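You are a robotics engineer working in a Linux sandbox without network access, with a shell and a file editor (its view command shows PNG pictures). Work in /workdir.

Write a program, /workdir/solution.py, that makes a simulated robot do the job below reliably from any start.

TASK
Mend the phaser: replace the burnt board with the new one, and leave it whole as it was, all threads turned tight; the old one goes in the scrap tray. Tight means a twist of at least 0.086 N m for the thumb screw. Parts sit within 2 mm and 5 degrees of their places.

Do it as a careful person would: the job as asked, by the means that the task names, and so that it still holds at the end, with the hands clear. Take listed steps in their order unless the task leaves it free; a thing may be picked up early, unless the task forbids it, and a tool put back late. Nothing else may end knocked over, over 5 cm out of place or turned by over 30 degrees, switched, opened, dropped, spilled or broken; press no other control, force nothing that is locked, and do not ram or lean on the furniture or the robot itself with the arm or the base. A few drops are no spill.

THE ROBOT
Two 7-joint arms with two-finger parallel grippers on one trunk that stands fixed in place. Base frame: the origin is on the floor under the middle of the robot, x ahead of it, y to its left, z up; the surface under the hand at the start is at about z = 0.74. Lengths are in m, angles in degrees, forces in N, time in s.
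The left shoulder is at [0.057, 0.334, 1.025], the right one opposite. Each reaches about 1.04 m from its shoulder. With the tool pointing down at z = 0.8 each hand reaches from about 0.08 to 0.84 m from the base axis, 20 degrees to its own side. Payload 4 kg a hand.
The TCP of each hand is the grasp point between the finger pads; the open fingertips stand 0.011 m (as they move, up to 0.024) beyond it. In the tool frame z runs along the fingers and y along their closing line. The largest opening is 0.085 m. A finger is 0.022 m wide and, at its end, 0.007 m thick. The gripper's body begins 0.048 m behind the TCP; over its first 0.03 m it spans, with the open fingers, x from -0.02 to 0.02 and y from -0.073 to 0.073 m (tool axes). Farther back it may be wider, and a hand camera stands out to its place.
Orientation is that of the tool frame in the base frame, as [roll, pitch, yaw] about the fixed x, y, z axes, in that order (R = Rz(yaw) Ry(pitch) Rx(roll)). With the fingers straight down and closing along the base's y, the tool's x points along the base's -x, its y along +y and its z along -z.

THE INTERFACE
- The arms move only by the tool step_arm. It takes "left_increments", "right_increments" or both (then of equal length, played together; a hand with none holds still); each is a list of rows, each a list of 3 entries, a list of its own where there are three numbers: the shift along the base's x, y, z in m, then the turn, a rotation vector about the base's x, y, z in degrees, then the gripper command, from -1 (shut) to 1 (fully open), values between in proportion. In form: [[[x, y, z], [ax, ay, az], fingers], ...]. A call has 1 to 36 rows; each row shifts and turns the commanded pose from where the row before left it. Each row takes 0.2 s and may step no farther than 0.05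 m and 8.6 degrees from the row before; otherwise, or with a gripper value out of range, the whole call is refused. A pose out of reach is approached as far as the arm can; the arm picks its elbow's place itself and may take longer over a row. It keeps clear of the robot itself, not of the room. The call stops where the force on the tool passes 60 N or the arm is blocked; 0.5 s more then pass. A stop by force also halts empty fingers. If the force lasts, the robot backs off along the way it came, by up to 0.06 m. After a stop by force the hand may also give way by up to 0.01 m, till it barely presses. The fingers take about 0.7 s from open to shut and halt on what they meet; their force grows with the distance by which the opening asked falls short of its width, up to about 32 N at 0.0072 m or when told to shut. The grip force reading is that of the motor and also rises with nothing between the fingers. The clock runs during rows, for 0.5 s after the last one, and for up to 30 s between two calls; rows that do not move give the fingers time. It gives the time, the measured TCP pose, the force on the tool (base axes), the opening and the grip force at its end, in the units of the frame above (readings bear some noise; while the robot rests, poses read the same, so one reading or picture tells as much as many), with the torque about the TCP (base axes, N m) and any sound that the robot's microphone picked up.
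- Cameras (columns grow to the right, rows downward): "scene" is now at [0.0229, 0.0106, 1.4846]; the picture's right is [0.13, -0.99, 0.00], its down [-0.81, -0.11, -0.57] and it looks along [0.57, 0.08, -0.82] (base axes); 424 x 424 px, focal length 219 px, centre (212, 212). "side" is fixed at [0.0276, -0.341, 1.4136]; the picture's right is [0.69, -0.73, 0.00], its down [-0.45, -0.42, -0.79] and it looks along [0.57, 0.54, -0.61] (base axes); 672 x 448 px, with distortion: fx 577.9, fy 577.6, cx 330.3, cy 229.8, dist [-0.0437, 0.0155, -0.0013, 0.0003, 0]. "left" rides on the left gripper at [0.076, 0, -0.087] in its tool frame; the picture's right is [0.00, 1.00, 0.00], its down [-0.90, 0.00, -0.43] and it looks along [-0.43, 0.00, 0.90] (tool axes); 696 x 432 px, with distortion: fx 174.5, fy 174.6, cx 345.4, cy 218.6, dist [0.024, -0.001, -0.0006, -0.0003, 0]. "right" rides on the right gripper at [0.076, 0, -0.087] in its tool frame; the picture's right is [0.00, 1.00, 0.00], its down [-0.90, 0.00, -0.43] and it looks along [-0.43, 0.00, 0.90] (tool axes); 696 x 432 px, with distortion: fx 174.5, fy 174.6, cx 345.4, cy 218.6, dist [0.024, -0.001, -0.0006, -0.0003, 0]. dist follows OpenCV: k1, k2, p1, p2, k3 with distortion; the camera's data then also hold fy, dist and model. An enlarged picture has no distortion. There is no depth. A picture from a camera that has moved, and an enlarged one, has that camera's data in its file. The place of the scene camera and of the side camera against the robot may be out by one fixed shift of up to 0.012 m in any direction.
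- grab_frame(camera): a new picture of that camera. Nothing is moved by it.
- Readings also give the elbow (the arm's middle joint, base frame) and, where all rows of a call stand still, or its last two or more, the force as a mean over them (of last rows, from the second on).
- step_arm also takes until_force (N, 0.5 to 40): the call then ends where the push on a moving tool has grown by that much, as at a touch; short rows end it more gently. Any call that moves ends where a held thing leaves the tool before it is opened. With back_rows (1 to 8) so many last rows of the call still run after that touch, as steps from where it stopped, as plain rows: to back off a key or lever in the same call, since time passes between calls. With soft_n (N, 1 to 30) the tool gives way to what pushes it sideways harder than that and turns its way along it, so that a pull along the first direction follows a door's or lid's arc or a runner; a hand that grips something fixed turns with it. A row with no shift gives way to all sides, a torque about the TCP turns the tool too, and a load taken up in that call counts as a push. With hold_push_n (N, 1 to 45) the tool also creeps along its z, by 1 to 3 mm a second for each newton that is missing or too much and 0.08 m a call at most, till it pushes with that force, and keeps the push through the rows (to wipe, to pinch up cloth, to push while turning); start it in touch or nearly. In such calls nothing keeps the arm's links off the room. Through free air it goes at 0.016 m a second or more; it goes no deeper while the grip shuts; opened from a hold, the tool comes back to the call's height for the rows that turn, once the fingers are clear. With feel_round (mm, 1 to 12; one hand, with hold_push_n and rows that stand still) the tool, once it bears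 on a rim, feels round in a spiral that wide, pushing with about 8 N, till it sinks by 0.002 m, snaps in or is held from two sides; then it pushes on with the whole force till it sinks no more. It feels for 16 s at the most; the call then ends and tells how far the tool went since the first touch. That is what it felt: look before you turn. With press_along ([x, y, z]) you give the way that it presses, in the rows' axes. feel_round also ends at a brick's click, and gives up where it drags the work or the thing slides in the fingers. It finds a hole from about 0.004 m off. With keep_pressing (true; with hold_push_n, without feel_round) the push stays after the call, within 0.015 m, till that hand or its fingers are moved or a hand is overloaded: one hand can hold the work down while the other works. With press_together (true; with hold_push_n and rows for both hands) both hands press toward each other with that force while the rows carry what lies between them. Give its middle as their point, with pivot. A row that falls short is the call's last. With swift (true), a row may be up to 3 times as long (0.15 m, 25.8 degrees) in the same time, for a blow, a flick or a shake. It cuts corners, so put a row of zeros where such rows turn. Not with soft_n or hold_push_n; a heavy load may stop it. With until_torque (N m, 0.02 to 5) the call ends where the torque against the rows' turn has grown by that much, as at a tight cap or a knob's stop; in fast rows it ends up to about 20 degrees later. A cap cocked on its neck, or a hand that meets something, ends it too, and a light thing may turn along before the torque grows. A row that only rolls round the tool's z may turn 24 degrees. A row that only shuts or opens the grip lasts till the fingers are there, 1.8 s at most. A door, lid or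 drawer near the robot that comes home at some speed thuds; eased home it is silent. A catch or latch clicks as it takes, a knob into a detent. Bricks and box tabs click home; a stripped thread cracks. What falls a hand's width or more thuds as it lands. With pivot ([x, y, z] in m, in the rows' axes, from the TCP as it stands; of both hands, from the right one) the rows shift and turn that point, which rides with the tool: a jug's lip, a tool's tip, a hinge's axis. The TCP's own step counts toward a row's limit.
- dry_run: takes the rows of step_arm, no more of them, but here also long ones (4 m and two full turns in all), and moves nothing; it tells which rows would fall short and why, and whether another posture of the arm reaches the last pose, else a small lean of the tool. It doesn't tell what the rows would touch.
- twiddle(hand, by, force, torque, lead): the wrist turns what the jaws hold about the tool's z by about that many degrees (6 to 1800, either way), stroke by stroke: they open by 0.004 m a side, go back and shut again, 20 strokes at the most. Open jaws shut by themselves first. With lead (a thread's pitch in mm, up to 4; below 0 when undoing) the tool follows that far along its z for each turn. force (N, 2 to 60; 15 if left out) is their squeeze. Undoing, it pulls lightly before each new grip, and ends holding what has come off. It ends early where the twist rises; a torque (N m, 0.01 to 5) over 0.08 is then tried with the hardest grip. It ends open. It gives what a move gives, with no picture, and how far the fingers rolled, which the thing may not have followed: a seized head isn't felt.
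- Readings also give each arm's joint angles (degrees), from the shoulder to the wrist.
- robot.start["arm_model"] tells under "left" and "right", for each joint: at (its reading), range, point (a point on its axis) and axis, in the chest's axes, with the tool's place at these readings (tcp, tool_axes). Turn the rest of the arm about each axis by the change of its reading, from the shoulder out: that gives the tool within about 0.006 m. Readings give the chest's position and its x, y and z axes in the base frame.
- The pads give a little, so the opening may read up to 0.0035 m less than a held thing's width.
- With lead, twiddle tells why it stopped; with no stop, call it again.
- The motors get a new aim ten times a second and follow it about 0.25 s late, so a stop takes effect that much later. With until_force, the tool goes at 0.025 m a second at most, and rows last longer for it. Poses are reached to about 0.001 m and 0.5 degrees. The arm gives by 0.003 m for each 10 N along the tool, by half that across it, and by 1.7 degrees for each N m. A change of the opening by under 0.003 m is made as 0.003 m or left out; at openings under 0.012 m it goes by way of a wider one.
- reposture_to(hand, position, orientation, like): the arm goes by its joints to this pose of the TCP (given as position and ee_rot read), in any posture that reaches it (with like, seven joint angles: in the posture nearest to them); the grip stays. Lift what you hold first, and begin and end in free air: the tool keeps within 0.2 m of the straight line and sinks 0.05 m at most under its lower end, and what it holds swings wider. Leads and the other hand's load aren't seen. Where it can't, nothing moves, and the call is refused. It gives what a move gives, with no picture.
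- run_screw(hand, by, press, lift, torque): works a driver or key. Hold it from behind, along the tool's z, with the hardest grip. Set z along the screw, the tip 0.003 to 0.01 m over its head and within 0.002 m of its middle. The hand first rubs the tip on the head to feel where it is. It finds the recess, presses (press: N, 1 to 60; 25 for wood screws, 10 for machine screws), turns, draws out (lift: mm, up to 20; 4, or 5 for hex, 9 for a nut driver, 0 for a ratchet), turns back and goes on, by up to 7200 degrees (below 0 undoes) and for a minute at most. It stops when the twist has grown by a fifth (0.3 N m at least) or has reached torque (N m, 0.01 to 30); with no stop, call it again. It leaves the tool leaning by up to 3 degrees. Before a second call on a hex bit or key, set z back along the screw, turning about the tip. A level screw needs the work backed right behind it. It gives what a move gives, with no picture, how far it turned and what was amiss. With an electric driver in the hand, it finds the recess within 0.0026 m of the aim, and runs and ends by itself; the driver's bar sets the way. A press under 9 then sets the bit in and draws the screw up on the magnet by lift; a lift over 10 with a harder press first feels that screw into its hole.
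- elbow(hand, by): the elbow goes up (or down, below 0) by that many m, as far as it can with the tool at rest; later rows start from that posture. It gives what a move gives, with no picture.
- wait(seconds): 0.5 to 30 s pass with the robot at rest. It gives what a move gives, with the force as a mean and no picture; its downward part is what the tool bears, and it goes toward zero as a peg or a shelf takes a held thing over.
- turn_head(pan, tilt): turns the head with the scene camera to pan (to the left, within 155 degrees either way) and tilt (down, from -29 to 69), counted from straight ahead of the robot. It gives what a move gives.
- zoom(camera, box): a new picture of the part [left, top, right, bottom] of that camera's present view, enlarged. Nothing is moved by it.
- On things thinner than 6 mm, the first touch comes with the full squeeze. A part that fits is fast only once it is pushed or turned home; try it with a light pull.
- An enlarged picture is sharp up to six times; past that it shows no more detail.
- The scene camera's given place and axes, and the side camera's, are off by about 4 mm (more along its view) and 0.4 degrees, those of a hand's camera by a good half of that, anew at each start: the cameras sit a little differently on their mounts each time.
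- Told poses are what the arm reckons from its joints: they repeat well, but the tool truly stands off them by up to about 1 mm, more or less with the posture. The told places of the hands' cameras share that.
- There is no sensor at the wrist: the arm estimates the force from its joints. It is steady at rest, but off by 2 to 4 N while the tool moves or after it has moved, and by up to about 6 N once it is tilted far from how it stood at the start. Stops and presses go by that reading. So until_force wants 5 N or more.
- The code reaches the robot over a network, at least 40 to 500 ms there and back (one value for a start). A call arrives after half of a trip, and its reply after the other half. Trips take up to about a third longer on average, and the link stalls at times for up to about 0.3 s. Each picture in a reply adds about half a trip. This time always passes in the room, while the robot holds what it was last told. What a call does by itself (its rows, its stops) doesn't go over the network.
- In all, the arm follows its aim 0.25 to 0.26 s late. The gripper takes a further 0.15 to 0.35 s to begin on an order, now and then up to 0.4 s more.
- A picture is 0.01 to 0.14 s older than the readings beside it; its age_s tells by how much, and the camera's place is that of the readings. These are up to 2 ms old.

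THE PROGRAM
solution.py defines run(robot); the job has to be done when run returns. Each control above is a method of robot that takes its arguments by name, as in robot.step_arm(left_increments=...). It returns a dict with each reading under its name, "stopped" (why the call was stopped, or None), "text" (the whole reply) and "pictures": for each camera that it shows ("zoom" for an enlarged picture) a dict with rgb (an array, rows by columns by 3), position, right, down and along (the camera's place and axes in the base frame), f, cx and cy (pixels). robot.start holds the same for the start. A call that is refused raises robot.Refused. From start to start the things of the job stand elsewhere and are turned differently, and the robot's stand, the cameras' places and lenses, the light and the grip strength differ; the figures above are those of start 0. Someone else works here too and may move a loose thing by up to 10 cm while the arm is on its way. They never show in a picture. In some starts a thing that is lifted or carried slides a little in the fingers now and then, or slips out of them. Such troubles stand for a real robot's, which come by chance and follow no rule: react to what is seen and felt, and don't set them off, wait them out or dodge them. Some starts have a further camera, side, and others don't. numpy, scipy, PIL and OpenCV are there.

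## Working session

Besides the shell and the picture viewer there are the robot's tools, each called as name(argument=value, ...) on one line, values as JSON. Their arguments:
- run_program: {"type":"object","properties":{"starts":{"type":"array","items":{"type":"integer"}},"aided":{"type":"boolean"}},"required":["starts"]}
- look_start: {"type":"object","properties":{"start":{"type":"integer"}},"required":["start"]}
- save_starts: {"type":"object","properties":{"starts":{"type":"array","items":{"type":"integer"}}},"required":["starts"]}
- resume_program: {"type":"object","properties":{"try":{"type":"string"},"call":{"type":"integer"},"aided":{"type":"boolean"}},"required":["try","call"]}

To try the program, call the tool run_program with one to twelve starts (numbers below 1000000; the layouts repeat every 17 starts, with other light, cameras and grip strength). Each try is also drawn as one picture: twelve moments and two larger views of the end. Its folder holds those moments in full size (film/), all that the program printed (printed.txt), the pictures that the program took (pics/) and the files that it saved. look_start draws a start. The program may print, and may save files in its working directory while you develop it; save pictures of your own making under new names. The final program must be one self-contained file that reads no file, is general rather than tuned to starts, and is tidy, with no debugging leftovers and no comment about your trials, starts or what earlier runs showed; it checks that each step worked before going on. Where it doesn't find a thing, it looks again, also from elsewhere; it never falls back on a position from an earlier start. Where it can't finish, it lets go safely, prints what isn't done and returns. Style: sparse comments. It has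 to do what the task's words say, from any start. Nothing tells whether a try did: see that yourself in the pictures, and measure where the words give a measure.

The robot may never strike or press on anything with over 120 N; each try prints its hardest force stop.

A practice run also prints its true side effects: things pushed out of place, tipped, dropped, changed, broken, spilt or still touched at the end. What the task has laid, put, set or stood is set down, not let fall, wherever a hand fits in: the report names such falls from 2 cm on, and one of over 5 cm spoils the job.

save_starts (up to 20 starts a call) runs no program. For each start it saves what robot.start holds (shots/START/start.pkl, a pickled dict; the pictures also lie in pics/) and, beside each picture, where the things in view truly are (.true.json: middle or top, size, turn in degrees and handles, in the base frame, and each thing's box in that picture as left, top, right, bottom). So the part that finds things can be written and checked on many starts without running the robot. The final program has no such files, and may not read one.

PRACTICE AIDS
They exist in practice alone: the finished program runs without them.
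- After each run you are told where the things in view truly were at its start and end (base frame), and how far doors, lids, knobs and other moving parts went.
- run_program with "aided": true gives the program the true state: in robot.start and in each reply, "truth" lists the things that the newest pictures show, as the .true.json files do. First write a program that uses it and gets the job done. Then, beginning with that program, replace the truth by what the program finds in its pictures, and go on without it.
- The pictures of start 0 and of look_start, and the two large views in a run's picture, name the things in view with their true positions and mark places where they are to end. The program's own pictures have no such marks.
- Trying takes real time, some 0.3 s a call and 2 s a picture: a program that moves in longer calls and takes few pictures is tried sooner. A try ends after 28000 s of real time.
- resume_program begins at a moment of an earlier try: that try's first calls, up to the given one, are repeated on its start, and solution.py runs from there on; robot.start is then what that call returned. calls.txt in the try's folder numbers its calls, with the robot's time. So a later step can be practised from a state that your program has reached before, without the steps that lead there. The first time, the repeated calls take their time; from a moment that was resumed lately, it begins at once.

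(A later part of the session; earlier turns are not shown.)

```bash
cd /workdir; cat src/b_things.py src/c_hand.py
```

```text
# Heights are those of the pedal's rim, the plate's top, a board's top face and a screw head's underside.
RIM = TABLE + 0.0675
PLATE_ON, PLATE_DOWN = RIM + 0.004, TABLE + 0.0062
BOARD_IN, BOARD_DOWN = RIM - 0.019, TABLE + 0.0085
BLOCK_TOP, TRAY_FLOOR = TABLE + 0.018, TABLE + 0.004
SCREW_AT, SOCKETS_AT, PLUG_AT, PARKED_AT = 0.0525, 0.014, 0.022, 0.022
HEAD_TOP, SHANK, THREAD, PITCH = 0.0135, 0.009, 0.0045, 0.0007

PAD = rectangle(0.0337, 0.0435, 0.0085, corner=0.003)
PAD_ENDS = PAD[PAD[:, 3] == 0]
HOLE = circle(0.00255, 0, count=16)
LID = rectangle(0.058, 0.118, 0, corner=0.005, step=0.003)
LOOSE_LID = np.vstack([slab(0.058, 0.118, 0.004, corner=0.005, step=0.003), *pair(HOLE, SCREW_AT), PAD_ENDS])
CLOSED = np.vstack([LID[np.abs(LID[:, 0]) > 0.013], PAD_ENDS])
CASE = np.vstack([LID, rectangle(0.0529, 0.1129, 0, corner=0.003, step=0.003), *pair(circle(0.0019, 0, count=16), SCREW_AT)])
SOCKETS = np.vstack([rectangle(0.0205, 0.0049, -0.0208, corner=0.0008, y=SOCKETS_AT + PLUG_AT, step=0.001),
                     rectangle(0.0115, 0.0049, -0.0208, corner=0.0008, y=SOCKETS_AT - PLUG_AT, step=0.001)])
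BOARD = rectangle(0.044, 0.058, 0, step=0.0015)
DRILLED = np.vstack([rectangle(0.044, 0.084, 0), rectangle(0.044, 0.084, -0.018, 1), *pair(HOLE, PARKED_AT)])


def spot_plates(plan):
    found = []
    for pad in plan.blobs(plan.dark(0.05) & ~plan.orange, 0.006):
        if 0.034 < pad.long < 0.06 and 0.026 < pad.short < 0.052 and pad.fill > 0.7:
            ends = [min(plan.share(plan.orange, pad.xy + turned(pad.yaw + turn) @ [0, side * 0.038], 0, 0.008)
                        for side in (-1, 1)) for turn in (0, 90)]
            if max(ends) > 0.4:
                found.append(pad._replace(yaw=wrap(pad.yaw + 90 * np.argmax(ends), 180)))
    return found


def spot_pedals(plan):
    """Plates with the wooden jig round them rather than the white of a card."""
    return [pad for pad in spot_plates(plan) if plan.share(plan.wood, pad.xy, 0.04, 0.08) > 0.12
            and plan.share(~plan.wood & (plan.light > np.percentile(plan.light[plan.orange], 90)), pad.xy, 0.07, 0.1) < 0.4]


def spot_blocks(plan):
    return [b for b in plan.blobs(plan.wood, 0.004) if 0.076 < b.long < 0.098 and 0.03 < b.short < 0.068 and b.fill > 0.55]


def spot_trays(plan):
    """Red trays, placed by their near side, since the fingers may hide the far one."""
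    return [b._replace(xy=b.xy + turned(b.yaw) @ [max(0.104 - b.short, 0) / 2, 0])
            for b in plan.blobs(plan.red, 0.004) if 0.1 < b.long < 0.16 and 0.055 < b.short < 0.14]


def spot_new_boards(plan):
    return [cap for cap in plan.blobs(plan.red | plan.orange, 0.004) if 0.012 < cap.short and cap.long < 0.036
            and plan.share(plan.green, cap.xy, 0.013, 0.024) > 0.12]


def spot_burnt_boards(plan):
    """Rusty caps with a little green left near them."""
    rust = plan.seen & (np.abs(plan.warm - 0.33) < 0.16) & (np.abs(plan.yellow - 0.15) < 0.09) & (plan.warm > plan.yellow + 0.04)
    rust = cv2.medianBlur(rust.astype(np.uint8), int(0.003 / plan.cell) | 1)
    return [cap for cap in plan.blobs(rust, 0.005) if 0.011 < cap.short and cap.long < 0.032
            and plan.share(plan.green, cap.xy, 0.02, 0.036) > 0.01]


def spot_scrap(plan):
    """Boards with the tray's red all round them."""
    return [b for b in plan.blobs(plan.seen & ~plan.red, 0.004) if 0.05 < b.long < 0.07 and 0.036 < b.short < 0.058
            and plan.share(plan.red, b.xy, 0.03, 0.04) > 0.5]


def spot_plate_undersides(plan):
    """Orange frames round a panel of bare metal."""
    frames = plan.blobs(cv2.dilate(plan.orange.astype(np.uint8), None), 0)
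    return [b for b in frames if 0.11 < b.long < 0.13 and 0.052 < b.short < 0.072
            and all(plan.share(plan.orange, b.xy + turned(b.yaw) @ [0, y], 0, 0.012) < 0.2 for y in (-0.03, 0, 0.03))]


def spot_board_undersides(plan, colour):
    return [b for b in plan.blobs(colour, 0.003) if 0.05 < b.long < 0.068 and 0.04 < b.short < 0.056 and b.fill > 0.7
            and plan.share(colour, b.xy, 0, 0.01) > 0.8]


# grip and top: the heights of the fingertips and of the handle's top over the thing's own; hang: how far it reaches below that
Grasp = namedtuple('Grasp', 'opening width grip top hang radius')
BY_HEAD = Grasp(0.027, 0.0165, 0.002, HEAD_TOP, SHANK, 0.01)
BY_PAD = Grasp(0.06, 0.044, 0.002, 0.009, 0.0065, 0.066)
BY_CAP = Grasp(0.028, 0.018, 0.0035, 0.0155, 0.0085, 0.037)
EDGE_GRIP = 0.0075  # how far the fingertips reach past a thing that is held by its edges

# down: its height on the table; level: how far above that its spotted part lies; half: how much a close look takes in
Thing = namedtuple('Thing', 'name outline spot down level half grasp')
PEDAL = Thing('pedal', CLOSED, spot_plates, PLATE_ON, 0.007, 0.08, None)
BLOCK = Thing('screw block', DRILLED, spot_blocks, BLOCK_TOP, -0.004, 0.07, None)
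TRAY = Thing('scrap tray', None, spot_trays, TRAY_FLOOR, 0.012, 0.2, None)
SCREW = Thing('thumb screw', None, None, BLOCK_TOP, 0.0, 0.04, BY_HEAD)
PLATE = Thing('back plate', LOOSE_LID, spot_plates, PLATE_DOWN, 0.007, 0.08, BY_PAD)
NEW_BOARD = Thing('new board', BOARD, spot_new_boards, BOARD_DOWN, 0.01, 0.06, BY_CAP)
BURNT_BOARD = Thing('burnt board', BOARD, spot_burnt_boards, BOARD_DOWN, 0.012, 0.06, BY_CAP)
SCRAP = BURNT_BOARD._replace(spot=spot_scrap, down=TRAY_FLOOR + BY_CAP.hang, level=0.0)


def upturned(thing, thickness, width, spotter):
    """The same thing standing on its handle, to be taken by its long edges."""
    grasp = Grasp(width + 0.012, width, -EDGE_GRIP - thickness, 0.007, thickness + thing.grasp.top, thing.grasp.radius)
    return thing._replace(outline=None, spot=spotter, down=TABLE + grasp.hang, level=0.0, grasp=grasp)


SIDES = {thing.name: (thing, upturned(thing, *underside)) for thing, *underside in (
    (PLATE, 0.004, 0.058, spot_plate_undersides),
    (NEW_BOARD, 0.0016, 0.044, lambda plan: spot_board_undersides(plan, plan.green)),
    (BURNT_BOARD, 0.0016, 0.044, lambda plan: spot_board_undersides(plan, plan.olive)))}


def spot(view, thing, guess, within):
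    """The rough pose of the thing that lies nearest to a guess, or None."""
    cell = max(0.0006, np.linalg.norm(guess.point() - view.position) / view.focal[0] * 0.7)
    found = thing.spot(Plan(view, guess.xy, within + 0.08, guess.z + thing.level, cell))
    blob = min((b for b in found if apart(b.xy, guess.xy) < within), key=lambda b: apart(b.xy, guess.xy), default=None)
    return blob and Pose(blob.xy, guess.z, blob.yaw)


def triangulate(views, thing, guess):
    """The rough pose of a thing at the height where two views agree on it, or None."""
    pairs = [[spot(view, thing, guess._replace(z=z), 0.1) for view in views] for z in np.arange(TABLE + 0.001, RIM + 0.02, 0.004)]
    agreed = [(apart(a.xy, b.xy), a._replace(xy=(a.xy + b.xy) / 2)) for a, b in pairs if a and b and apart(a.xy, b.xy) < 0.012]
    return min(agreed, key=lambda pair: pair[0])[1] if agreed else None


def measure(view, thing, guess, rise=0.0):
    """The exact pose of a thing in a close view, or None."""
    rough = spot(view, thing, guess, 0.04)
    if rough is None or thing.outline is None:
        return rough
    if thing.outline is BOARD:
        rough = max((align(view, BOARD, rough._replace(yaw=yaw), 0.004, 4, 0) for yaw in range(-90, 90, 9)), key=lambda r: r[1])[0]
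    elif thing is BLOCK:
        rough = align(view, DRILLED, rough, 0.009, 4, 0)[0]
    pose, share = fit(view, thing.outline, rough, 0.003, 2, rise)
    return pose if share > (0.35 if thing is PEDAL else 0.5) else None


def long_end(view, board):
    """The board's pose with y toward the long one of its two white plug marks, or None if they can't be told apart."""
    def marked(pose):
        lines = [(side * x, PLUG_AT + y, 0, 1) for side in (-1, 1) for x in (0.008, 0.009, 0.01) for y in (-0.0021, 0.0021)]
        lines += [(side * x, end * PLUG_AT + y, 1, 0) for side in (-1, 1) for x, end in ((0.011, 1), (0.006, -1))
                  for y in (-0.001, 0, 0.001)]
        across = np.array([-0.001, 0.001, -0.0003, 0, 0.0003])
        red = view.sample(np.array([[pose.point(x + t * dx, y + t * dy) for t in across] for x, y, dx, dy in lines]))[..., 0]
        return np.clip(red[:, 2:].max(1) - red[:, :2].max(1), 0, 0.3).mean()

    flipped = board._replace(yaw=wrap(board.yaw + 180))
    lead = marked(board) - marked(flipped)
    return None if abs(lead) < 0.06 else board if lead > 0 else flipped


def measure_head(view, guess, within=0.004):
    """The pose of an upright screw, known by the flat disc inside its head's knurled ring, or None."""
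    plan = Plan(view, guess.xy, within + 0.0084, guess.z + HEAD_TOP, 0.00015)
    slopes = np.gradient(cv2.GaussianBlur(plan.logs, (0, 0), 1), axis=(0, 1))
    rough = np.tanh(np.linalg.norm(np.concatenate(slopes, -1), axis=-1) / 0.04)
    radius = np.hypot(*np.mgrid[-56:57, -56:57]) * plan.cell
    ring, inside, disc = (cv2.filter2D(rough, -1, mask / mask.sum())[56:-56, 56:-56]
                          for mask in (abs(radius - 0.0077) < 0.0004, abs(radius - 0.0067) < 0.0003, radius < 0.007))
    score = ring - 0.7 * inside - 0.5 * disc
    best = np.unravel_index(score.argmax(), score.shape)
    return guess._replace(xy=plan.grid[56:, 56:][best][:2]) if score[best] > 0.42 else None


def measure_near(view, thing, guess):
    """The pose of a thing that should lie within a few millimetres of a guess, or None."""
    if thing is SCREW:
        # A screw slides along its length, which shows as a shift toward the camera.
        head, sight = measure_head(view, guess), view.position - guess.point(z=HEAD_TOP)
        if head is None:
            return None
        slide = sight * ((guess.xy - head.xy) @ sight[:2]) / (sight[:2] @ sight[:2])
        return Pose(head.xy + slide[:2], head.z + slide[2], head.yaw)
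    if thing.outline is None:
        return guess
    pose, share = fit(view, thing.outline, guess, 0.004, 6, 0.002 * (thing is PLATE))
    return pose._replace(z=guess.z) if share > 0.35 else None


Held = namedtuple('Held', 'thing offset yaw')


class Hand:
    """One arm. Its positions are those of the point between the fingertips."""

    def __init__(self, robot, side):
        self.robot, self.side = robot, side
        self.sign = 1 if side == 'left' else -1
        self.shoulder = np.array([0.06, 0.335 * self.sign, 1.025])
        self.home = np.array([0.36, 0.36 * self.sign, 1.03])
        self.camera_shift, self.height_error = np.zeros(3), 0.0
        self.held = None
        self.read(robot.wait(seconds=0.5))
        self.opening = self.width
        self.sync()
        self.wide = View(robot.grab_frame(camera=side)['pictures'][side])
        self.camera_axes = self.rot.inv().apply(self.wide.axes)
        self.camera_offset = self.pos + self.rot.apply(CAMERA) - self.wide.position

    def read(self, reply):
        self.reply = reply
        self.rot = Rot.from_euler('xyz', reply[self.side + '_ee_rot'], degrees=True)
        self.pos = reply[self.side + '_position'] + TIP * self.rot.apply(UP)
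        self.width, self.force = reply[self.side + '_width'], np.array(reply[self.side + '_wrist_force'])
        return reply

    def sync(self):
        """Take the measured pose for the commanded one."""
        self.aim, self.aim_rot = self.pos.copy(), self.rot
        along = self.rot.apply(UP)
        tilt = np.cross(-UP, along)[:2]
        self.lean = tilt * np.degrees(np.arctan2(np.linalg.norm(tilt), -along[2])) / max(np.linalg.norm(tilt), 1e-9)
        upright = Rot.from_rotvec([*-self.lean, 0], degrees=True) * self.rot * DOWN.inv()
        about = self.sign * (140 - self.reply[self.side + '_joint angles'][6])
        self.yaw = about + wrap(upright.as_rotvec(degrees=True)[2] - about)

    def yaw_for(self, yaw, period=360.0):
        """The smallest equivalent of a yaw that the wrist can roll to, or None."""
        options = [y for y in wrap(yaw, period) + period * np.arange(-2, 3) if -15 <= y * self.sign <= 280]
        return min(options, key=abs, default=None)

    def reaches(self, point, lean=(0, 0)):
        return np.linalg.norm(point - WRIST * attitude(0, lean).apply(UP) - self.shoulder) <= REACH

    def lean_for(self, point, axis=None):
        """The least lean, about a given level axis or the best one, that brings a point within reach."""
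        away = (point - self.shoulder)[:2]
        best = np.array([away[1], -away[0]]) / np.linalg.norm(away)
        axis = best if axis is None else axis * np.copysign(1, axis @ best)
        return next((angle * axis for angle in np.arange(0, 45, 0.25) if self.reaches(point, angle * axis)), 45 * axis)

    def row(self, point=None, rot=None):
        """The row that takes the commanded pose there."""
        point, rot = self.aim if point is None else point, self.aim_rot if rot is None else rot
        turn = np.round((rot * self.aim_rot.inv()).as_rotvec(degrees=True), 1)
        rot = Rot.from_rotvec(turn, degrees=True) * self.aim_rot
        swing = TIP * (rot.apply(UP) - self.aim_rot.apply(UP))
        shift = np.round(point - self.aim - swing, 4)
        self.aim, self.aim_rot = self.aim + shift + swing, rot
        return [shift.tolist(), turn.tolist(), float(np.clip(self.opening / 0.0425 - 1, -1, 1))]

    def rows(self, point=None, yaw=None, lean=None, step=0.03, turn=8.0):
        start, yaw0, lean0 = self.aim.copy(), self.yaw, self.lean
        point = start if point is None else np.asarray(point, float)
        self.yaw = yaw0 if yaw is None else yaw
        self.lean = lean0 if lean is None else np.asarray(lean, float)
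        angle = abs(self.yaw - yaw0) + np.linalg.norm(self.lean - lean0)
        count = max(1, int(np.ceil(max(np.linalg.norm(point - start) / step, angle / turn))))
        return [self.row(start + t * (point - start), attitude(yaw0 + t * (self.yaw - yaw0), lean0 + t * (self.lean - lean0)))
                for t in np.arange(1, count + 1) / count]

    def roll_rows(self, yaw, rise=0.0):
        """Quick rows that only roll about the tool's z."""
        count = max(1, int(np.ceil(abs(yaw - self.yaw) / 23.5)))
        turn, self.yaw = Rot.from_euler('z', (self.yaw - yaw) / count, degrees=True), yaw
        return [self.row(point, self.aim_rot * turn) for point in np.linspace(self.aim, self.aim + rise * UP, count + 1)[1:]]

    def grip_row(self, opening):
        self.opening = opening
        return [self.row()]

    def play(self, rows, **options):
        """Run rows; tells whether they were stopped."""
        for first in range(0, len(rows), 36):
            stopped = self.read(self.robot.step_arm(**{self.side + '_increments': rows[first:first + 36]}, **options))['stopped']
            if stopped or 'out of reach' in self.reply['text']:
                self.sync()
            if self.held and (self.width < 0.008 or f'({self.side} hand): the held thing left' in (stopped or '')):
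                lost, self.held = Lost(self.held.thing, self.carried()), None
                raise lost
            if stopped:
                return True
        return False

    def go(self, rows):
        """Run rows to their end. An empty hand may be halted as it lifts off something, and then goes on."""
        goal = self.aim.copy(), self.yaw, self.lean
        if self.play(rows + [self.row()]):
            if 'left the tool' not in self.reply['stopped']:
                raise Stuck(f'the {self.side} arm was stopped ({self.reply["stopped"]})')
            self.move(*goal, step=0.01)

    def move(self, point=None, yaw=None, lean=None, step=0.03):
        self.go(self.rows(point, yaw, lean, step))

    def untwist(self):
        """If the arm has wound itself toward its joints' ends, take it home by its joints."""
        if np.abs(self.reply[self.side + '_joint angles'] - POSTURE).max() > 100:
            with suppress(self.robot.Refused):
                self.read(self.robot.reposture_to(hand=self.side, position=(self.home + TIP * UP).tolist(),
                                                  orientation=[180, 0, 180], like=POSTURE.tolist()))
                self.sync()

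    def roll(self, yaw):
        if abs(yaw - self.yaw) > 1:
            self.go(self.roll_rows(yaw))

    def grip(self, opening):
        if opening > 0:
            self.held = None
        self.play(self.grip_row(opening))

    def settle(self, point):
        """Go to a point and trim off what the arm misses it by."""
        self.move(point, step=0.01)
        for _ in range(3):
            if apart(self.pos, point) < 0.0003:
                break
            self.aim[:2] += 0.7 * (self.pos - self.aim)[:2]
            self.move(point)

    def touch(self, z, force=6, step=0.002):
        """Go down to a height; tells whether something was met first. One stop may be noise, so it takes two."""
        met = all(self.play(self.rows(at(self.aim, z), step=step), until_force=force) for _ in range(2))
        if self.pos[2] > self.aim[2] + 0.0012:
            met = True
            self.move(at(self.aim, self.pos[2]))
        return met

    def press(self, force, floor):
        """Bear down with a force, or till a floor is reached. The bending arm also pushes sideways:
        give way to that, and steer against any skid."""
        start = self.pos.copy()
        for _ in range(15):
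            if self.force[2] > force or self.pos[2] < floor:
                break
            self.move(self.aim + at(0.0005 * self.force + 0.6 * (start - self.pos), -0.003))

    def ease(self):
        self.move(self.pos, step=0.005)

    def wiggle(self, radius=0.002):
        """Circle out from the commanded place and back."""
        middle = self.aim.copy()
        radii = radius * np.interp(range(24), (-1, 9, 17, 23), (0, 1, 1, 0))
        self.go([self.row(middle + at(turned(45 * k) @ [r, 0], 0)) for k, r in enumerate(radii)])

    def twiddle(self, **options):
        self.read(self.robot.twiddle(hand=self.side, **options))
        self.sync()
        return self.reply['stopped'] or ''

    def hold(self, thing, pose):
        """Note where a gripped thing sits in the fingers."""
        self.held = Held(thing, self.rot.inv().apply(pose.point() - self.pos), pose.yaw - self.yaw)

    def clasp(self, thing, pose):
        """Shut the fingers on a thing; tells whether they found its width, and opens them again if not."""
        self.grip(0)
        if abs(self.width - thing.grasp.width) < 0.003:
            self.hold(thing, pose)
        else:
            self.grip(thing.grasp.opening)
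        return self.held is not None

    def carried(self):
        point = self.pos + self.rot.apply(self.held.offset)
        return Pose(point[:2], point[2], self.yaw + self.held.yaw)

    def grip_for(self, pose):
        """The fingertips' place, yaw and lean that bring the held thing to a pose, as level as it is now."""
        yaw = self.yaw_for(pose.yaw - self.held.yaw)
        yaw = self.yaw + wrap(pose.yaw - self.held.yaw - self.yaw) if yaw is None else yaw
        lean = turned(yaw - self.yaw) @ self.lean
        return pose.point() - attitude(yaw, lean).apply(self.held.offset), yaw, lean

    def look(self, point=None, half=None):
        """A picture from the hand's camera, enlarged round a point if one is given."""
        if point is None:
            picture = self.robot.grab_frame(camera=self.side)['pictures'][self.side]
        else:
            self.wide.position, self.wide.axes = self.pos + self.rot.apply(CAMERA), self.rot.apply(self.camera_axes)
            picture = self.robot.zoom(camera=self.side, box=self.wide.box(point, half))['pictures']['zoom']
        return View(picture, self.camera_offset + self.rot.apply(self.camera_shift), (self.pos - TIP * self.rot.apply(UP), self.rot, self.width))
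```

```bash
cd /workdir; sed -n 1,330p src/d_job.py
```

```text
PACE, STROKE = 0.035, 270.0
SEARCH = [np.zeros(2)] + [turned(angle) @ [radius, 0] for radius in (0.001, 0.002) for angle in (0, 180, 90, 270)]
TORQUE, SEATED = 0.15, 0.001
GRIPPED_PUSH, BARE_PUSH, BRACING = 19, 30, (14, 19, 24)


class Job:
    def __init__(self, robot):
        self.robot = robot
        self.right, self.left = self.hands = Hand(robot, 'right'), Hand(robot, 'left')
        self.pedal = None
        self.seen = {}

    # Moving about

    def other(self, hand):
        return self.left if hand is self.right else self.right

    def park(self, hand):
        if np.linalg.norm(hand.aim - hand.home) > 0.01:
            if hand.aim[2] < RIM + 0.04:
                hand.move(at(hand.aim, RIM + 0.04))
            hand.roll(0)
            hand.move(hand.home, 0, (0, 0), step=0.045)
        hand.untwist()

    def travel(self, hand, goal, yaw=None, lean=None, hang=0.0, radius=0.05):
        """Cross the table low, rising only over the pedal, and stop above a goal."""
        self.park(self.other(hand))
        start, yaw0, lean0 = hand.aim.copy(), hand.yaw, hand.lean
        yaw, lean = yaw0 if yaw is None else yaw, lean0 if lean is None else np.asarray(lean, float)
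        count = int(np.ceil(max(np.linalg.norm(goal - start) / PACE, (abs(yaw - yaw0) + np.linalg.norm(lean - lean0)) / 8, 1)))
        t = np.linspace(0, 1, count + 1)[:, None]
        path = start + t * (goal - start)
        local = np.abs((path[:, :2] - self.pedal.xy) @ turned(self.pedal.yaw)) - [0.05, 0.08]
        floor = hang + np.where(np.linalg.norm(np.maximum(local, 0), axis=1) < radius, RIM + 0.022, TABLE + 0.04)
        gaps = np.linalg.norm(path[:, None, :2] - path[None, :, :2], axis=-1)
        path[:, 2] = np.maximum(path[:, 2], (floor - np.maximum(gaps - PACE, 0)).max(1))
        rows = hand.rows(path[0], step=0.01) if path[0, 2] > start[2] + 0.001 else []
        for point, share in zip(path[1:], t[1:, 0]):
            rows += hand.rows(point, yaw0 + share * (yaw - yaw0), lean0 + share * (lean - lean0), step=0.045, turn=8.4)
        hand.go(rows)

    def hover(self, hand, point, yaw=0.0):
        if abs(yaw - hand.yaw) > 40:
            hand.move(at(hand.aim, max(hand.aim[2], TABLE + 0.06)))
            hand.roll(yaw)
        self.travel(hand, point, yaw, hand.lean_for(point))

    def nearer(self, *points):
        """The hand that reaches all of these points with the least lean."""
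        return min(self.hands, key=lambda hand: max(np.linalg.norm(hand.lean_for(point)) for point in points))

    # Looking

    def overview(self, point=(0.55, 0.0), half=0.42):
        """An enlarged picture from the head, with both arms out of its way."""
        for hand in self.hands:
            self.park(hand)
        self.robot.turn_head(pan=bearing(point), tilt=50)
        wide = View(self.robot.grab_frame(camera='scene')['pictures']['scene'])
        return View(self.robot.zoom(camera='scene', box=wide.box(at(point, TABLE), half))['pictures']['zoom'])

    def find(self, thing, guess, within=0.45):
        """Search from the head, then with it turned, then from the hands."""
        def views():
            yield self.overview()
            yield self.overview(guess.xy, 0.25)
            for side in (1, -1):
                yield self.overview((0.55, 0.25 * side), 0.3)
            for hand in self.hands:
                hand.move([0.45, 0.12 * hand.sign, 1.03])
                yield hand.look(at(guess.xy, TABLE), 0.4)
                self.park(hand)

        for view in views():
            pose = spot(view, thing, guess, within)
            if pose and (self.pedal is None or pose.xy[0] < self.pedal.xy[0] + 0.19):
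                self.seen[thing.name] = pose
                return pose
        raise Stuck(f"the {thing.name} can't be found")

    def locate(self, hand, thing, guess=None):
        """Hover over a thing and measure it, following it if it has been moved."""
        guess = guess or self.seen[thing.name]
        for attempt in range(6):
            aside = turned(120 * attempt) @ [-0.025, 0] * (attempt > 1)
            self.hover(hand, at(guess.xy + aside, guess.z + 0.07))
            view = hand.look(guess.point(), thing.half)
            pose = measure(view, thing, guess)
            if pose and thing is NEW_BOARD:
                pose = long_end(view, pose)
            if pose and apart(pose.xy, guess.xy) < 0.02:
                self.seen[thing.name] = pose
                return pose
            guess = pose or spot(hand.look(), thing, guess, 0.14) or self.find(thing, guess)
        raise Stuck(f"the {thing.name} can't be made out")

    def both_sides(self, hand, pose, half, attempt):
        """Two views of a place from opposite sides."""
        hand.grip(0.085)
        self.hover(hand, at(pose.xy, PLATE_ON + 0.075 + 0.008 * attempt))
        views = []
        for yaw in (hand.sign * (180 - 10 * attempt), 0):
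            hand.roll(yaw)
            views.append(hand.look(pose.point(), half))
        return views

    def sight(self, hand, thing):
        """The rough pose of a thing that may lie askew and at any height."""
        guess = self.seen[thing.name]
        for attempt in range(4):
            pose = triangulate(self.both_sides(hand, guess._replace(z=TABLE + 0.03), 0.16, attempt), thing, guess)
            if pose and apart(pose.xy, guess.xy) < 0.03:
                self.seen[thing.name] = pose
                return pose
            guess = pose or self.find(thing, guess._replace(z=thing.down))
        raise Stuck(f"the {thing.name} can't be made out")

    def calibrate(self, hand):
        """Learn from the closed pedal where the hand's camera and fingertips truly are."""
        guess = self.pedal._replace(z=PLATE_ON)
        for attempt in range(4):
            views = self.both_sides(hand, guess, 0.085, attempt)
            poses = [measure(view, PEDAL, guess, 0.008) for view in views]
            if all(poses) and abs(poses[0].z - poses[1].z) < 0.002:
                hand.camera_shift += camera_error(views, CLOSED, poses, PLATE_ON)
                pedal = self.locate(hand, PEDAL, guess)
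                hand.height_error = np.clip(self.probe(hand, pedal.point(z=BY_PAD.top)), -0.0025, 0.0025)
                return pedal._replace(z=RIM)
        raise Stuck("the pedal can't be made out")

    def probe(self, hand, point, push=0):
        """Feel for a point with the shut fingers, and push on it if asked; tells how far above it they were stopped."""
        hand.grip(0)
        self.travel(hand, point + 0.012 * UP, lean=hand.lean_for(point + 0.012 * UP))
        if hand.touch(point[2] - 0.006) and push:
            hand.press(push, point[2] - 0.004)
            hand.ease()
        height = hand.pos[2] - 0.008 * np.sin(np.radians(np.linalg.norm(hand.lean))) - point[2]
        hand.move(hand.aim + 0.012 * UP)
        return height - hand.height_error

    def see_case(self, hand):
        """Measure the open pedal from above."""
        for attempt in range(3):
            self.hover(hand, self.pedal.point(0.012 * attempt, SOCKETS_AT / 2, 0.07))
            view = hand.look(self.pedal.point(), 0.08)
            pose, share = fit(view, CASE, self.pedal, 0.004, 3)
            if share > 0.5:
                self.pedal = pose
                return view
        raise Stuck("the open pedal can't be made out")

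    def free_spot(self, hands, radius):
        """The bare piece of table nearest to the pedal that these hands reach."""
        plan = Plan(self.overview(), self.pedal.xy, 0.45, TABLE, 0.004)
        distance = np.linalg.norm(plan.grid[..., :2] - self.pedal.xy, axis=-1)
        before = plan.grid[..., 0] < self.pedal.xy[0]
        colour = np.dstack([plan.warm / 0.09, plan.yellow / 0.09, plan.light / 0.45])
        table = np.median(colour[plan.seen & before & (distance > 0.1) & (distance < 0.2)], axis=0)
        bare = plan.seen & (np.abs(colour - table).max(-1) < 1) & (np.abs(plan.light - cv2.medianBlur(plan.light, 5)) < 0.15)
        room = cv2.distanceTransform(np.pad(bare, 1).astype(np.uint8), cv2.DIST_L2, 5)[1:-1, 1:-1] * plan.cell
        fits = before & (room > radius + 0.025)
        for point in plan.grid[fits][np.argsort(distance[fits])]:
            if point[0] > 0.3 and all(hand.reaches(point + 0.1 * UP) for hand in hands):
                return point[:2]
        raise Stuck('there is no free place on the table')

    # Handling

    def pick(self, hand, thing, pose, yaw, lean):
        """Grip a thing that has just been measured; tells whether it is held."""
        grasp, loose = thing.grasp, pose.z == thing.down
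        hand.grip(grasp.opening)
        hand.roll(yaw)
        hand.move(pose.point(z=grasp.grip + 0.022), yaw, lean)
        hand.touch(pose.z + grasp.grip, 8, 0.004)
        low = hand.pos[2] < pose.z + grasp.grip + 0.004
        if low and (not loose or measure_near(hand.look(pose.point(), thing.half), thing, pose)):
            hand.settle(pose.point(z=grasp.grip))
            if hand.clasp(thing, pose):
                return True
        hand.move(pose.point(z=grasp.grip + 0.03))
        return False

    def pick_for(self, hand, thing, seat):
        """Pick a thing off the table in such a way that this hand can also seat it; tells whether it is held."""
        pose, ways = self.locate(hand, thing), []
        for flip, angle in product((0, 180), np.arange(-12, 12.1, 0.5)):
            start, end = hand.yaw_for(pose.yaw + flip), hand.yaw_for(seat.yaw + flip)
            if None not in (start, end):
                first, last = angle * turned(start)[:, 1], angle * turned(end)[:, 1]
                if hand.reaches(pose.point(z=0.05), first) and hand.reaches(at(seat.xy, RIM + 0.036), last):
                    ways.append((abs(angle) + abs(start) / 400 + abs(end) / 200, start, first))
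        if ways:
            return self.pick(hand, thing, pose, *min(ways, key=lambda way: way[0])[1:])
        return self.lay_out(thing)

    def lay_out(self, thing):
        """Move a thing that lies askew or awkwardly far off to a free place on the table."""
        place = self.free_spot(self.hands, thing.grasp.radius)
        in_case = thing is not PLATE and apart(self.seen[thing.name].xy, self.pedal.xy) < 0.03
        hand = self.right if in_case else self.nearer(self.seen[thing.name].point(z=0.05))
        pose = self.sight(hand, thing)
        lean = hand.lean_for(pose.point(z=0.03), turned(pose.yaw)[:, 1] if thing is PLATE else None)
        yaw = pose.yaw if thing is PLATE else self.pedal.yaw if in_case or not lean.any() else bearing(lean) - 90
        hand.grip(thing.grasp.opening + 0.008)
        self.hover(hand, at(pose.xy, RIM + 0.05), hand.yaw_for(yaw, 180))
        hand.move(pose.point(z=thing.grasp.top + 0.015), lean=lean)
        hand.touch(TABLE + 0.004)
        hand.move(hand.aim + 0.002 * UP)
        if hand.clasp(thing, pose._replace(z=hand.pos[2] - thing.grasp.grip)):
            if in_case and hand.pos[2] < RIM:
                self.unplug()
            self.set_down(hand, Pose(place, thing.down, pose.yaw), 0.025)
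        return False

    def carry(self, hand, pose, above):
        grasp = hand.held.thing.grasp
        goal, yaw, lean = hand.grip_for(pose)
        self.travel(hand, goal + above * UP, yaw, lean, grasp.grip + grasp.hang, grasp.radius)
        if hand.aim[2] > goal[2] + above + 0.002:
            hand.move(goal + above * UP, step=0.01)

    def carry_to(self, hand, holder, y, z, above):
        """Carry the held thing over a place in the block or the tray, following that if it has been moved."""
        for attempt in range(6):
            guess = self.seen[holder.name]
            self.carry(hand, guess.moved(0, y, z)._replace(yaw=0), above + 0.01 * attempt)
            pose = measure(hand.look(guess.point(), holder.half), holder, guess)
            self.seen[holder.name] = pose or spot(hand.look(), holder, guess, 0.14) or self.find(holder, guess)
            if pose and apart(pose.xy, guess.xy) < 0.02:
                return pose.moved(0, y, z)._replace(yaw=0)
        raise Stuck(f"the {holder.name} can't be made out")

    def check_grip(self, hand):
        """See where the held thing sits in the fingers now; tells whether it could be seen."""
        thing = hand.held.thing
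        pose = measure_near(hand.look(hand.carried().point(), thing.half), thing, hand.carried())
        if pose:
            hand.hold(thing, pose)
        return pose is not None

    def insert(self, hand, pose, depth, slack):
        """Lower the held part into its seat, trying round about if it catches; tells whether it got there."""
        goal, yaw, lean = hand.grip_for(pose)
        hand.move(goal + (depth + 0.004) * UP, yaw, lean, step=0.01)
        for offset in SEARCH:
            hand.settle(goal + at(offset, depth + 0.002))
            if not hand.touch(goal[2] - 0.005):
                break
            if hand.pos[2] < goal[2] + slack:
                return True
            hand.move(at(hand.aim, goal[2] + depth + 0.003))
        return False

    def plug_in(self, hand, seat):
        """Ease the held board's plugs into the sockets' mouths and push; tells whether they went in."""
        goal, yaw, lean = hand.grip_for(seat)
        hand.move(goal + 0.012 * UP, yaw, lean, step=0.01)
        for offset in SEARCH[:5]:
            hand.settle(goal + at(offset, 0.009))
            hand.move(goal + at(offset, 0.0035), step=0.001)
            hand.wiggle()
            hand.press(GRIPPED_PUSH, goal[2] + 0.002)
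            hand.ease()
            if hand.pos[2] < goal[2] + 0.003:
                return True
            hand.move(goal + at(offset, 0.01), step=0.003)
        return False

    def release(self, hand, thing):
        hand.grip(thing.grasp.opening)
        hand.move(hand.aim + 0.025 * UP)

    def set_down(self, hand, pose, above=0.012):
        """Carry the held thing to a place and let go of it where it stands."""
        thing = hand.held.thing
        self.carry(hand, pose, above)
        hand.touch(hand.grip_for(pose)[0][2] - 0.008)
        self.seen[thing.name] = hand.carried()._replace(z=pose.z)
        self.release(hand, thing)

    def put_back(self, hand):
        """Lay the held thing down where it came from, so that it can be taken afresh."""
        self.set_down(hand, self.seen[hand.held.thing.name])
        return False

    def drag(self, hand, pose):
        """Draw a thing a little away from the jig with the fingertips, to make room round it."""
        hand.grip(0)
        hand.move(pose.point(z=0.012))
        hand.touch(pose.z - 0.006)
        hand.move(hand.aim + at(turned(bearing(pose.xy - self.pedal.xy)) @ [0.03, 0], -0.001), step=0.005)
        hand.move(hand.aim + 0.03 * UP)
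        return False

    def turn_over(self, thing, underside):
        """Lift an upturned thing by its edges, and let the other hand take it by its handle and set it down."""
        giver = self.nearer(self.find(underside, self.seen[thing.name]._replace(z=underside.down), 0.35).point(z=0.05))
        taker, meeting = self.other(giver), at(self.free_spot(self.hands, thing.grasp.radius), TABLE + 0.15)
        giver.grip(0.085)
        pose = self.locate(giver, underside)
        yaw = giver.yaw_for(pose.yaw + 90, 180)
        if not self.pick(giver, underside, pose, yaw, giver.lean_for(pose.point(z=0.02), turned(yaw)[:, 1])):
            return self.drag(giver, pose)
        self.carry(giver, Pose(meeting[:2], underside.down, pose.yaw), 0.03)
        giver.move(meeting, 90 * giver.sign, (-90 * giver.sign, 0))
        face = meeting + [0, giver.sign * EDGE_GRIP, 0]
        taker.grip(thing.grasp.opening)
        taker.move(face + [0, taker.sign * 0.06, 0], 0, (-90 * taker.sign, 0))
        taker.move(face + [0, taker.sign * thing.grasp.grip, 0], step=0.008)
        keeper = taker if taker.clasp(thing, Pose(face[:2], face[2], 0)) else giver
        idle = self.other(keeper)
        idle.grip(0.075)
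        idle.move(idle.aim + [0, idle.sign * 0.1, 0])
        keeper.move(lean=(0, 0))
        self.set_down(keeper, Pose(meeting[:2], keeper.held.thing.down, 180), 0.025)
        return False

    def retrieve(self, thing, underside):
        """Look for a thing that has slipped out of the fingers; tells whether it lies flat on the table."""
        hand = self.nearer(self.seen[thing.name].point(z=0.05))
        try:
            pose = self.sight(hand, thing)
        except Stuck:
            return self.turn_over(thing, underside)
```

```bash
cd /workdir; sed -n 330,610p src/d_job.py; cat runs/070_start87/log.txt | cut -c1-220
```

```text
            return self.turn_over(thing, underside)
        if pose.z < thing.down + 0.008 and apart(pose.xy, self.seen[TRAY.name].xy) > 0.05:
            with suppress(Stuck):
                return self.locate(hand, thing, pose._replace(z=thing.down))
        return self.lay_out(thing)

    def patiently(self, step, *arguments):
        """Repeat a step, which looks afresh each time, until it reports success."""
        for _ in range(8):
            try:
                if step(*arguments):
                    return
            except Lost as lost:
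                thing, self.seen[thing.name] = lost.args
                if thing is not SCREW:
                    self.patiently(self.retrieve, *SIDES[thing.name])
            for hand in self.hands:
                self.park(hand)
        raise Stuck('it failed time and again')

    # The screws

    def screw_hand(self, side):
        return self.nearer(self.pedal.point(0, side * SCREW_AT, 0.025))

    def see_head(self, hand, guess, lean):
        """Measure a standing screw from just above it, or give None."""
        hand.grip(BY_HEAD.opening)
        hand.roll(0)
        for ahead, above in ((0, 0.036), (0.008, 0.04), (0.004, 0.05)):
            self.travel(hand, guess.point(ahead, 0, above), 0, lean)
            screw = measure_head(hand.look(guess.point(z=0.012), 0.04), guess)
            if screw:
                return screw
        return None

    def strokes(self, hand, count, way):
        """Spin a loose screw, clockwise from above if way is 1, following its thread."""
        ends = sorted((0, hand.sign * STROKE), reverse=way > 0)
        for _ in range(count):
            rows = hand.grip_row(BY_HEAD.opening) + hand.roll_rows(ends[0]) + [hand.row()] + hand.grip_row(0)
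            hand.go(rows + hand.roll_rows(ends[1], -way * PITCH * STROKE / 360))

    def undo_screw(self, side):
        hand, seat = self.screw_hand(side), self.pedal.moved(0, side * SCREW_AT)._replace(z=PLATE_ON)
        lean = hand.lean_for(seat.point(z=0.02))
        screw = self.see_head(hand, seat, lean)
        if not screw or not self.pick(hand, SCREW, screw, 0, lean):
            return False
        hand.held = None
        self.strokes(hand, 8, -1)
        if not any('come off' in hand.twiddle(by=-720, lead=-PITCH * 1000) for _ in range(4)):
            raise Stuck("a thumb screw doesn't come out")
        hand.opening = 0
        hand.move(hand.aim + 0.012 * UP, step=0.004)
        hand.roll(0)
        hand.hold(SCREW, Pose(hand.pos[:2], hand.pos[2] - BY_HEAD.grip, 0))
        self.park_screw(hand, side)
        return True

    def park_screw(self, hand, side):
        """Stand the held screw in its hole in the block."""
        for _ in range(3):
            hole = self.carry_to(hand, BLOCK, side * PARKED_AT, 0, 0.045)
            self.check_grip(hand)
            if self.insert(hand, hole, SHANK, SHANK / 2):
                return self.release(hand, SCREW)
        raise Stuck("a thumb screw doesn't go into the block")

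    def start_screw(self, hand, side):
        """Take a screw from the block and stand it on its thread; gives the hole's pose, or None."""
        seat = self.pedal.moved(0, side * SCREW_AT)._replace(z=PLATE_ON, yaw=0)
        lean = hand.lean_for(seat.point(z=0.023))
        screw = self.see_head(hand, self.locate(hand, BLOCK).moved(0, side * PARKED_AT)._replace(yaw=0), lean)
        if not screw or not self.pick(hand, SCREW, screw, 0, lean):
            return None
        self.carry(hand, seat, 0.03)
        hole, share = fit(hand.look(seat.point(z=0.015), 0.04), HOLE, seat, 0.003, 0)
        hole = hole if share > 0.5 else seat
        if self.check_grip(hand) and self.insert(hand, hole.moved(z=THREAD), SHANK - THREAD, 0.0023):
            return hole
        return self.park_screw(hand, side)

    def tighten(self, hand, hole):
        """Turn a screw until its twist has halted the fingers at once twice running, since one stop may be noise."""
        halts = 0
        for _ in range(9):
            reached = 'torque asked' in hand.twiddle(by=720, lead=PITCH * 1000, torque=TORQUE)
            halts = halts + 1 if reached and abs(hand.reply['fingers rolled']) < 12 else 0
            if halts == 2:
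                return
            hand.grip(BY_HEAD.opening)
            hand.settle(hole.point(z=BY_HEAD.grip))
        raise Stuck("a thumb screw doesn't tighten")

    def fit_screw(self, side):
        hand = self.screw_hand(side)
        hole = self.start_screw(hand, side)
        if not hole:
            return False
        hand.grip(BY_HEAD.opening)
        hand.move(lean=hand.lean_for(hole.point(z=0.02)))
        hand.settle(hole.point(z=THREAD + BY_HEAD.grip))
        self.strokes(hand, 7, 1)
        self.tighten(hand, hole)
        self.release(hand, SCREW)
        if self.probe(hand, hole.point(z=HEAD_TOP)) < SEATED:
            return True
        self.patiently(self.undo_screw, side)
        return False

    # The plate

    def take_plate_off(self):
        if PLATE.name in self.seen:
            return True
        hand = self.nearer(self.pedal.point(z=0.04))
        place = Pose(self.free_spot([hand], BY_PAD.radius), PLATE_DOWN, self.pedal.yaw)
        hand.grip(0.085)
        plate = self.locate(hand, PEDAL)
        if not self.pick(hand, PLATE, plate, plate.yaw, hand.lean_for(plate.point(z=0.026), turned(plate.yaw)[:, 1])):
            return False
        self.set_down(hand, place)
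        return True

    def put_plate_on(self):
        hand = self.nearer(self.seen[PLATE.name].point(z=0.05), self.pedal.point(z=0.04))
        hand.grip(0.085)
        self.see_case(hand)
        seat = self.pedal._replace(z=PLATE_ON)
        if not self.pick_for(hand, PLATE, seat):
            return False
        self.carry(hand, seat, 0.012)
        if not (self.check_grip(hand) and self.insert(hand, seat, 0.0025, 0.0012)):
            return self.put_back(hand)
        self.release(hand, PLATE)
        height = self.probe(hand, seat.point(z=BY_PAD.top))
        hand.grip(0.085)
        plate = self.locate(hand, PEDAL, seat)
        if height < SEATED and apart(plate.xy, seat.xy) < 0.004 and abs(plate.yaw - seat.yaw) < 3:
            self.pedal = plate._replace(z=RIM)
            return True
        del self.seen[PLATE.name]
        self.patiently(self.take_plate_off)
        return False

    # The boards

    def brace(self):
        """Take the pedal's end by its walls with the left hand, coming in low."""
        hand, grip = self.left, self.pedal.point(0, 0.03, -0.009)
        hand.opening = 0.085
        hand.move(self.pedal.point(0, 0.12, 0.06), self.pedal.yaw + 90, -60 * turned(self.pedal.yaw)[:, 0], step=0.04)
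        hand.move(grip, step=0.015)
        hand.grip(0)
        return abs(hand.width - 0.058) < 0.006

    def unbrace(self):
        hand = self.left
        hand.ease()
        hand.grip(0.085)
        hand.sync()
        hand.move(self.pedal.point(0, 0.12, 0.06))
        hand.move(hand.home, 0, (0, 0), step=0.045)

    def unplug(self):
        """Pull out the board that the right hand grips, while the left one holds the pedal down in its jig."""
        hand, start = self.right, self.right.aim.copy()
        try:
            if not self.brace():
                raise Stuck("the pedal can't be held down")
            for force in BRACING:
                self.left.press(force, RIM - 0.013)
                hand.move(start + 0.016 * UP, step=0.002)
                popped = 'heard: pop' in hand.reply['text']
                case, share = fit(hand.look(self.pedal.point(), 0.08), CASE, self.pedal, 0.004, 3)
                if popped or (share > 0.45 and apart(case.xy, self.pedal.xy) < 0.003):
                    return
                hand.move(start, step=0.002)
        finally:
            self.unbrace()
        raise Stuck("a board doesn't come out of its sockets")

    def pull_burnt_board(self, hand):
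        view = self.see_case(hand)
        seats = [self.pedal.moved(0, way * SOCKETS_AT, BOARD_IN - RIM) for way in (1, -1)]
        board = max(seats, key=lambda seat: fit(view, BOARD, seat, 0.001, 0)[1])
        if self.pick(hand, BURNT_BOARD, board, board.yaw, hand.lean_for(board.point(z=0.05), turned(board.yaw)[:, 1])):
            self.unplug()

    def scrap_burnt_board(self):
        hand = self.right
        hand.grip(0.085)
        if BURNT_BOARD.name in self.seen:
            self.pick_for(hand, BURNT_BOARD, self.pedal)
        else:
            self.pull_burnt_board(hand)
        if not hand.held:
            return False
        place = self.carry_to(hand, TRAY, 0, BY_CAP.hang, 0.04)
        self.set_down(hand, place)
        hand.grip(0.085)
        if not spot(hand.look(place.point(), 0.08), SCRAP, place, 0.05):
            raise Lost(BURNT_BOARD, place)
        return True

    def see_sockets(self, hand):
        """The pose that a board takes in the empty sockets, with y toward the long one."""
        view = self.see_case(hand)
        for case in (self.pedal, self.pedal._replace(yaw=self.pedal.yaw + 180)):
            if fit(view, SOCKETS, case, 0.001, 0)[1] > 0.45:
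                return case.moved(0, SOCKETS_AT, BOARD_IN - RIM)
        return None

    def fit_new_board(self):
        hand = self.nearer(self.seen[NEW_BOARD.name].point(z=0.05), self.pedal.point(z=0.036))
        hand.grip(0.05)
        seat = self.see_sockets(hand)
        if not seat or not self.pick_for(hand, NEW_BOARD, seat):
            return False
        self.carry(hand, seat, 0.035)
        if not (self.check_grip(hand) and self.plug_in(hand, seat)):
            return self.put_back(hand)
        self.release(hand, NEW_BOARD)
        cap = seat.point(z=BY_CAP.top)
        hand = min((hand, *self.hands), key=lambda hand: np.linalg.norm(hand.lean_for(cap + 0.012 * UP)))
        for _ in range(2):
            self.probe(hand, cap, BARE_PUSH)
            if self.probe(hand, cap) < SEATED:
                return True
        raise Lost(NEW_BOARD, seat)

    # The whole job

    def look_round(self):
        for hand in self.hands:
            hand.untwist()
        self.pedal = self.find(PEDAL._replace(spot=spot_pedals), Pose(np.array([0.4, 0.0]), PLATE_ON, 0))._replace(z=RIM)
        view = self.overview()
        for thing in (BLOCK, TRAY, NEW_BOARD):
            guess = self.pedal._replace(z=thing.down)
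            self.seen[thing.name] = spot(view, thing, guess, 0.45) or self.find(thing, guess)
        for hand in (self.left, self.right):
            self.pedal = self.calibrate(hand)
        return True

    def steps(self):
        return [('finding the parts', self.look_round),
                ('undoing the right screw', self.undo_screw, -1),
                ('undoing the left screw', self.undo_screw, 1),
                ('taking the plate off', self.take_plate_off),
                ('scrapping the burnt board', self.scrap_burnt_board),
                ('fitting the new board', self.fit_new_board),
                ('putting the plate on', self.put_plate_on),
                ('tightening the left screw', self.fit_screw, 1),
                ('tightening the right screw', self.fit_screw, -1)]

    def withdraw(self):
        """Set down whatever is held, and take both hands clear."""
        for hand in self.hands:
            with suppress(Stuck, Lost, self.robot.Refused):
                if hand.held:
                    hand.touch(TABLE)
            with suppress(Stuck, self.robot.Refused):
                hand.grip(min(hand.width + 0.012, 0.085))
                self.park(hand)


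def run(robot):
    job = Job(robot)
    steps = job.steps()
    try:
        while steps:
            job.patiently(*steps[0][1:])
            del steps[0]
    except Exception as trouble:
        print(f'Stopped: {trouble}. Not done: {", ".join(step[0] for step in steps)}.')
    job.withdraw()
    3 #4  === STEP 0 finding the parts
    3 #4  look_round 
    3 #4   home r [-43, 33, -85, 81, 32, 95, 142]
    3 #4   home l [-8, 32, -48, 75, 23, 83, 142]
    3 #4   find  pedal <400.0 0.0 811.5 y0.0>
    6 #5    home r [-75, 31, -104, 104, 30, 85, 146]
    9 #6    home l [-82, 9, -85, 104, 9, 76, 175]
   11 #9    zoom keys ['stopped', 'text', '2.38 times; it has an f, cx and cy of its own', 'pictures']
   11 #9    spot v0 pedal <400.0 0.0 811.5 y0.0> 0.45 -> <547.3 -64.8 811.5 y0.0>
   11 #9   -> <547.3 -64.8 811.5 y0.0>
   14 #12   spot v1 screw block <547.3 -64.8 758.0 y0.0> 0.45 -> <501.6 -233.4 758.0 y0.0>
   14 #12   spot v1 scrap tray <547.3 -64.8 744.0 y0.0> 0.45 -> <607.5 -246.7 744.0 y0.0>
   14 #12   spot v1 new board <547.3 -64.8 748.5 y0.0> 0.45 -> <309.2 -1.5 748.5 y-90.0>
   14 #12   calibrate  L
   14 #12    both_sides  L <547.3 -64.8 811.5 y0.0> 0.085 0
   29 #18    -> (v2 v3)
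   29 #18    spot v2 pedal <547.3 -64.8 811.5 y0.0> 0.04 -> <550.9 -58.8 811.5 y0.0>
   29 #18    fit v2 118 <550.6 -58.9 812.7 y-0.1> q0.81 from <550.9 -58.8 811.5 y0.0>
   29 #18    spot v3 pedal <547.3 -64.8 811.5 y0.0> 0.04 -> <549.7 -60.6 811.5 y0.0>
   29 #18    fit v3 118 <550.0 -60.6 813.0 y-0.1> q0.80 from <549.7 -60.6 811.5 y0.0>
   29 #18    camera_error (v2 v3)  (<550.6 -58.9 812.7 y-0.1> <550.0 -60.6 813.0 y-0.1>) 0.8115 -> [-0.0003 0.0008 0.0014]
   29 #18    locate  L pedal <547.3 -64.8 811.5 y0.0>
   31 #20     spot v4 pedal <547.3 -64.8 811.5 y0.0> 0.04 -> <549.1 -59.7 811.5 y0.0>
   31 #20     fit v4 118 <550.0 -59.8 811.5 y-0.0> q0.74 from <549.1 -59.7 811.5 y0.0>
   31 #20    -> <550.0 -59.8 811.5 y-0.0>
   31 #20    probe  L [0.5500 -0.0598 0.8205]
   38 #23     * l {'until_force': 6} [549.4 -60.2 821. ] [-179.9, 0.0, -180.0] F [0.1, 0.0, 3.1] w 0.0 stopped in row 8 (left hand): the force on the tool changed 
   40 #24     * l {'until_force': 6} [550.1 -60.5 821. ] [-179.9, 0.0, -180.0] F [-0.5, 2.5, 0.9] w 0.0 stopped in row 4 (left hand): the force on the tool changed 
   42 #25    -> 0.0004861
   42 #25   -> <550.0 -59.8 807.5 y-0.0>
   42 #25   calibrate  R
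   42 #25    both_sides  R <550.0 -59.8 811.5 y-0.0> 0.085 0
   48 #28     home l [-69, 41, -110, 104, 38, 92, 135]
   59 #33    -> (v5 v6)
   59 #33    spot v5 pedal <550.0 -59.8 811.5 y-0.0> 0.04 -> <550.3 -55.9 811.5 y0.0>
   59 #33    fit v5 118 <550.6 -56.0 813.6 y0.5> q0.69 from <550.3 -55.9 811.5 y0.0>
   59 #33    spot v6 pedal <550.0 -59.8 811.5 y-0.0> 0.04 -> <549.7 -61.9 811.5 y0.0>
   59 #33    fit v6 118 <550.4 -61.9 811.3 y0.3> q0.65 from <549.7 -61.9 811.5 y0.0>
   59 #33    both_sides  R <550.0 -59.8 811.5 y-0.0> 0.085 1
   70 #39    -> (v7 v8)
   70 #39    spot v7 pedal <550.0 -59.8 811.5 y-0.0> 0.04 -> <550.0 -56.2 811.5 y0.0>
   70 #39    fit v7 118 <550.3 -56.2 813.5 y0.5> q0.65 from <550.0 -56.2 811.5 y0.0>
   70 #39    spot v8 pedal <550.0 -59.8 811.5 y-0.0> 0.04 -> <549.7 -62.2 811.5 y0.0>
   70 #39    fit v8 118 <550.4 -62.1 811.3 y0.3> q0.66 from <549.7 -62.2 811.5 y0.0>
   70 #39    both_sides  R <550.0 -59.8 811.5 y-0.0> 0.085 2
   80 #45    -> (v9 v10)
   80 #45    spot v9 pedal <550.0 -59.8 811.5 y-0.0> 0.04 -> <549.4 -56.8 811.5 y0.0>
   80 #45    fit v9 118 <549.7 -56.6 813.7 y0.4> q0.66 from <549.4 -56.8 811.5 y0.0>
   80 #45    spot v10 pedal <550.0 -59.8 811.5 y-0.0> 0.04 -> <549.7 -61.9 811.5 y0.0>
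   80 #45    fit v10 118 <550.4 -61.9 811.5 y0.3> q0.75 from <549.7 -61.9 811.5 y0.0>
   80 #45    both_sides  R <550.0 -59.8 811.5 y-0.0> 0.085 3
   91 #51    -> (v11 v12)
   91 #51    spot v11 pedal <550.0 -59.8 811.5 y-0.0> 0.04 -> <549.1 -57.1 811.5 y0.0>
   91 #51    fit v11 118 <549.4 -56.8 813.7 y0.4> q0.58 from <549.1 -57.1 811.5 y0.0>
   91 #51    spot v12 pedal <550.0 -59.8 811.5 y-0.0> 0.04 -> <549.7 -61.9 811.5 y0.0>
   91 #51    fit v12 118 <550.2 -62.0 811.5 y0.2> q0.72 from <549.7 -61.9 811.5 y0.0>
   91 #51  <run_path>.Stuck: the pedal can't be made out
   91 #51  withdraw 
   96 #53   home r [-76, 30, -103, 104, 30, 84, 147]
   97 #54   home l [-69, 41, -111, 104, 38, 92, 135]
```

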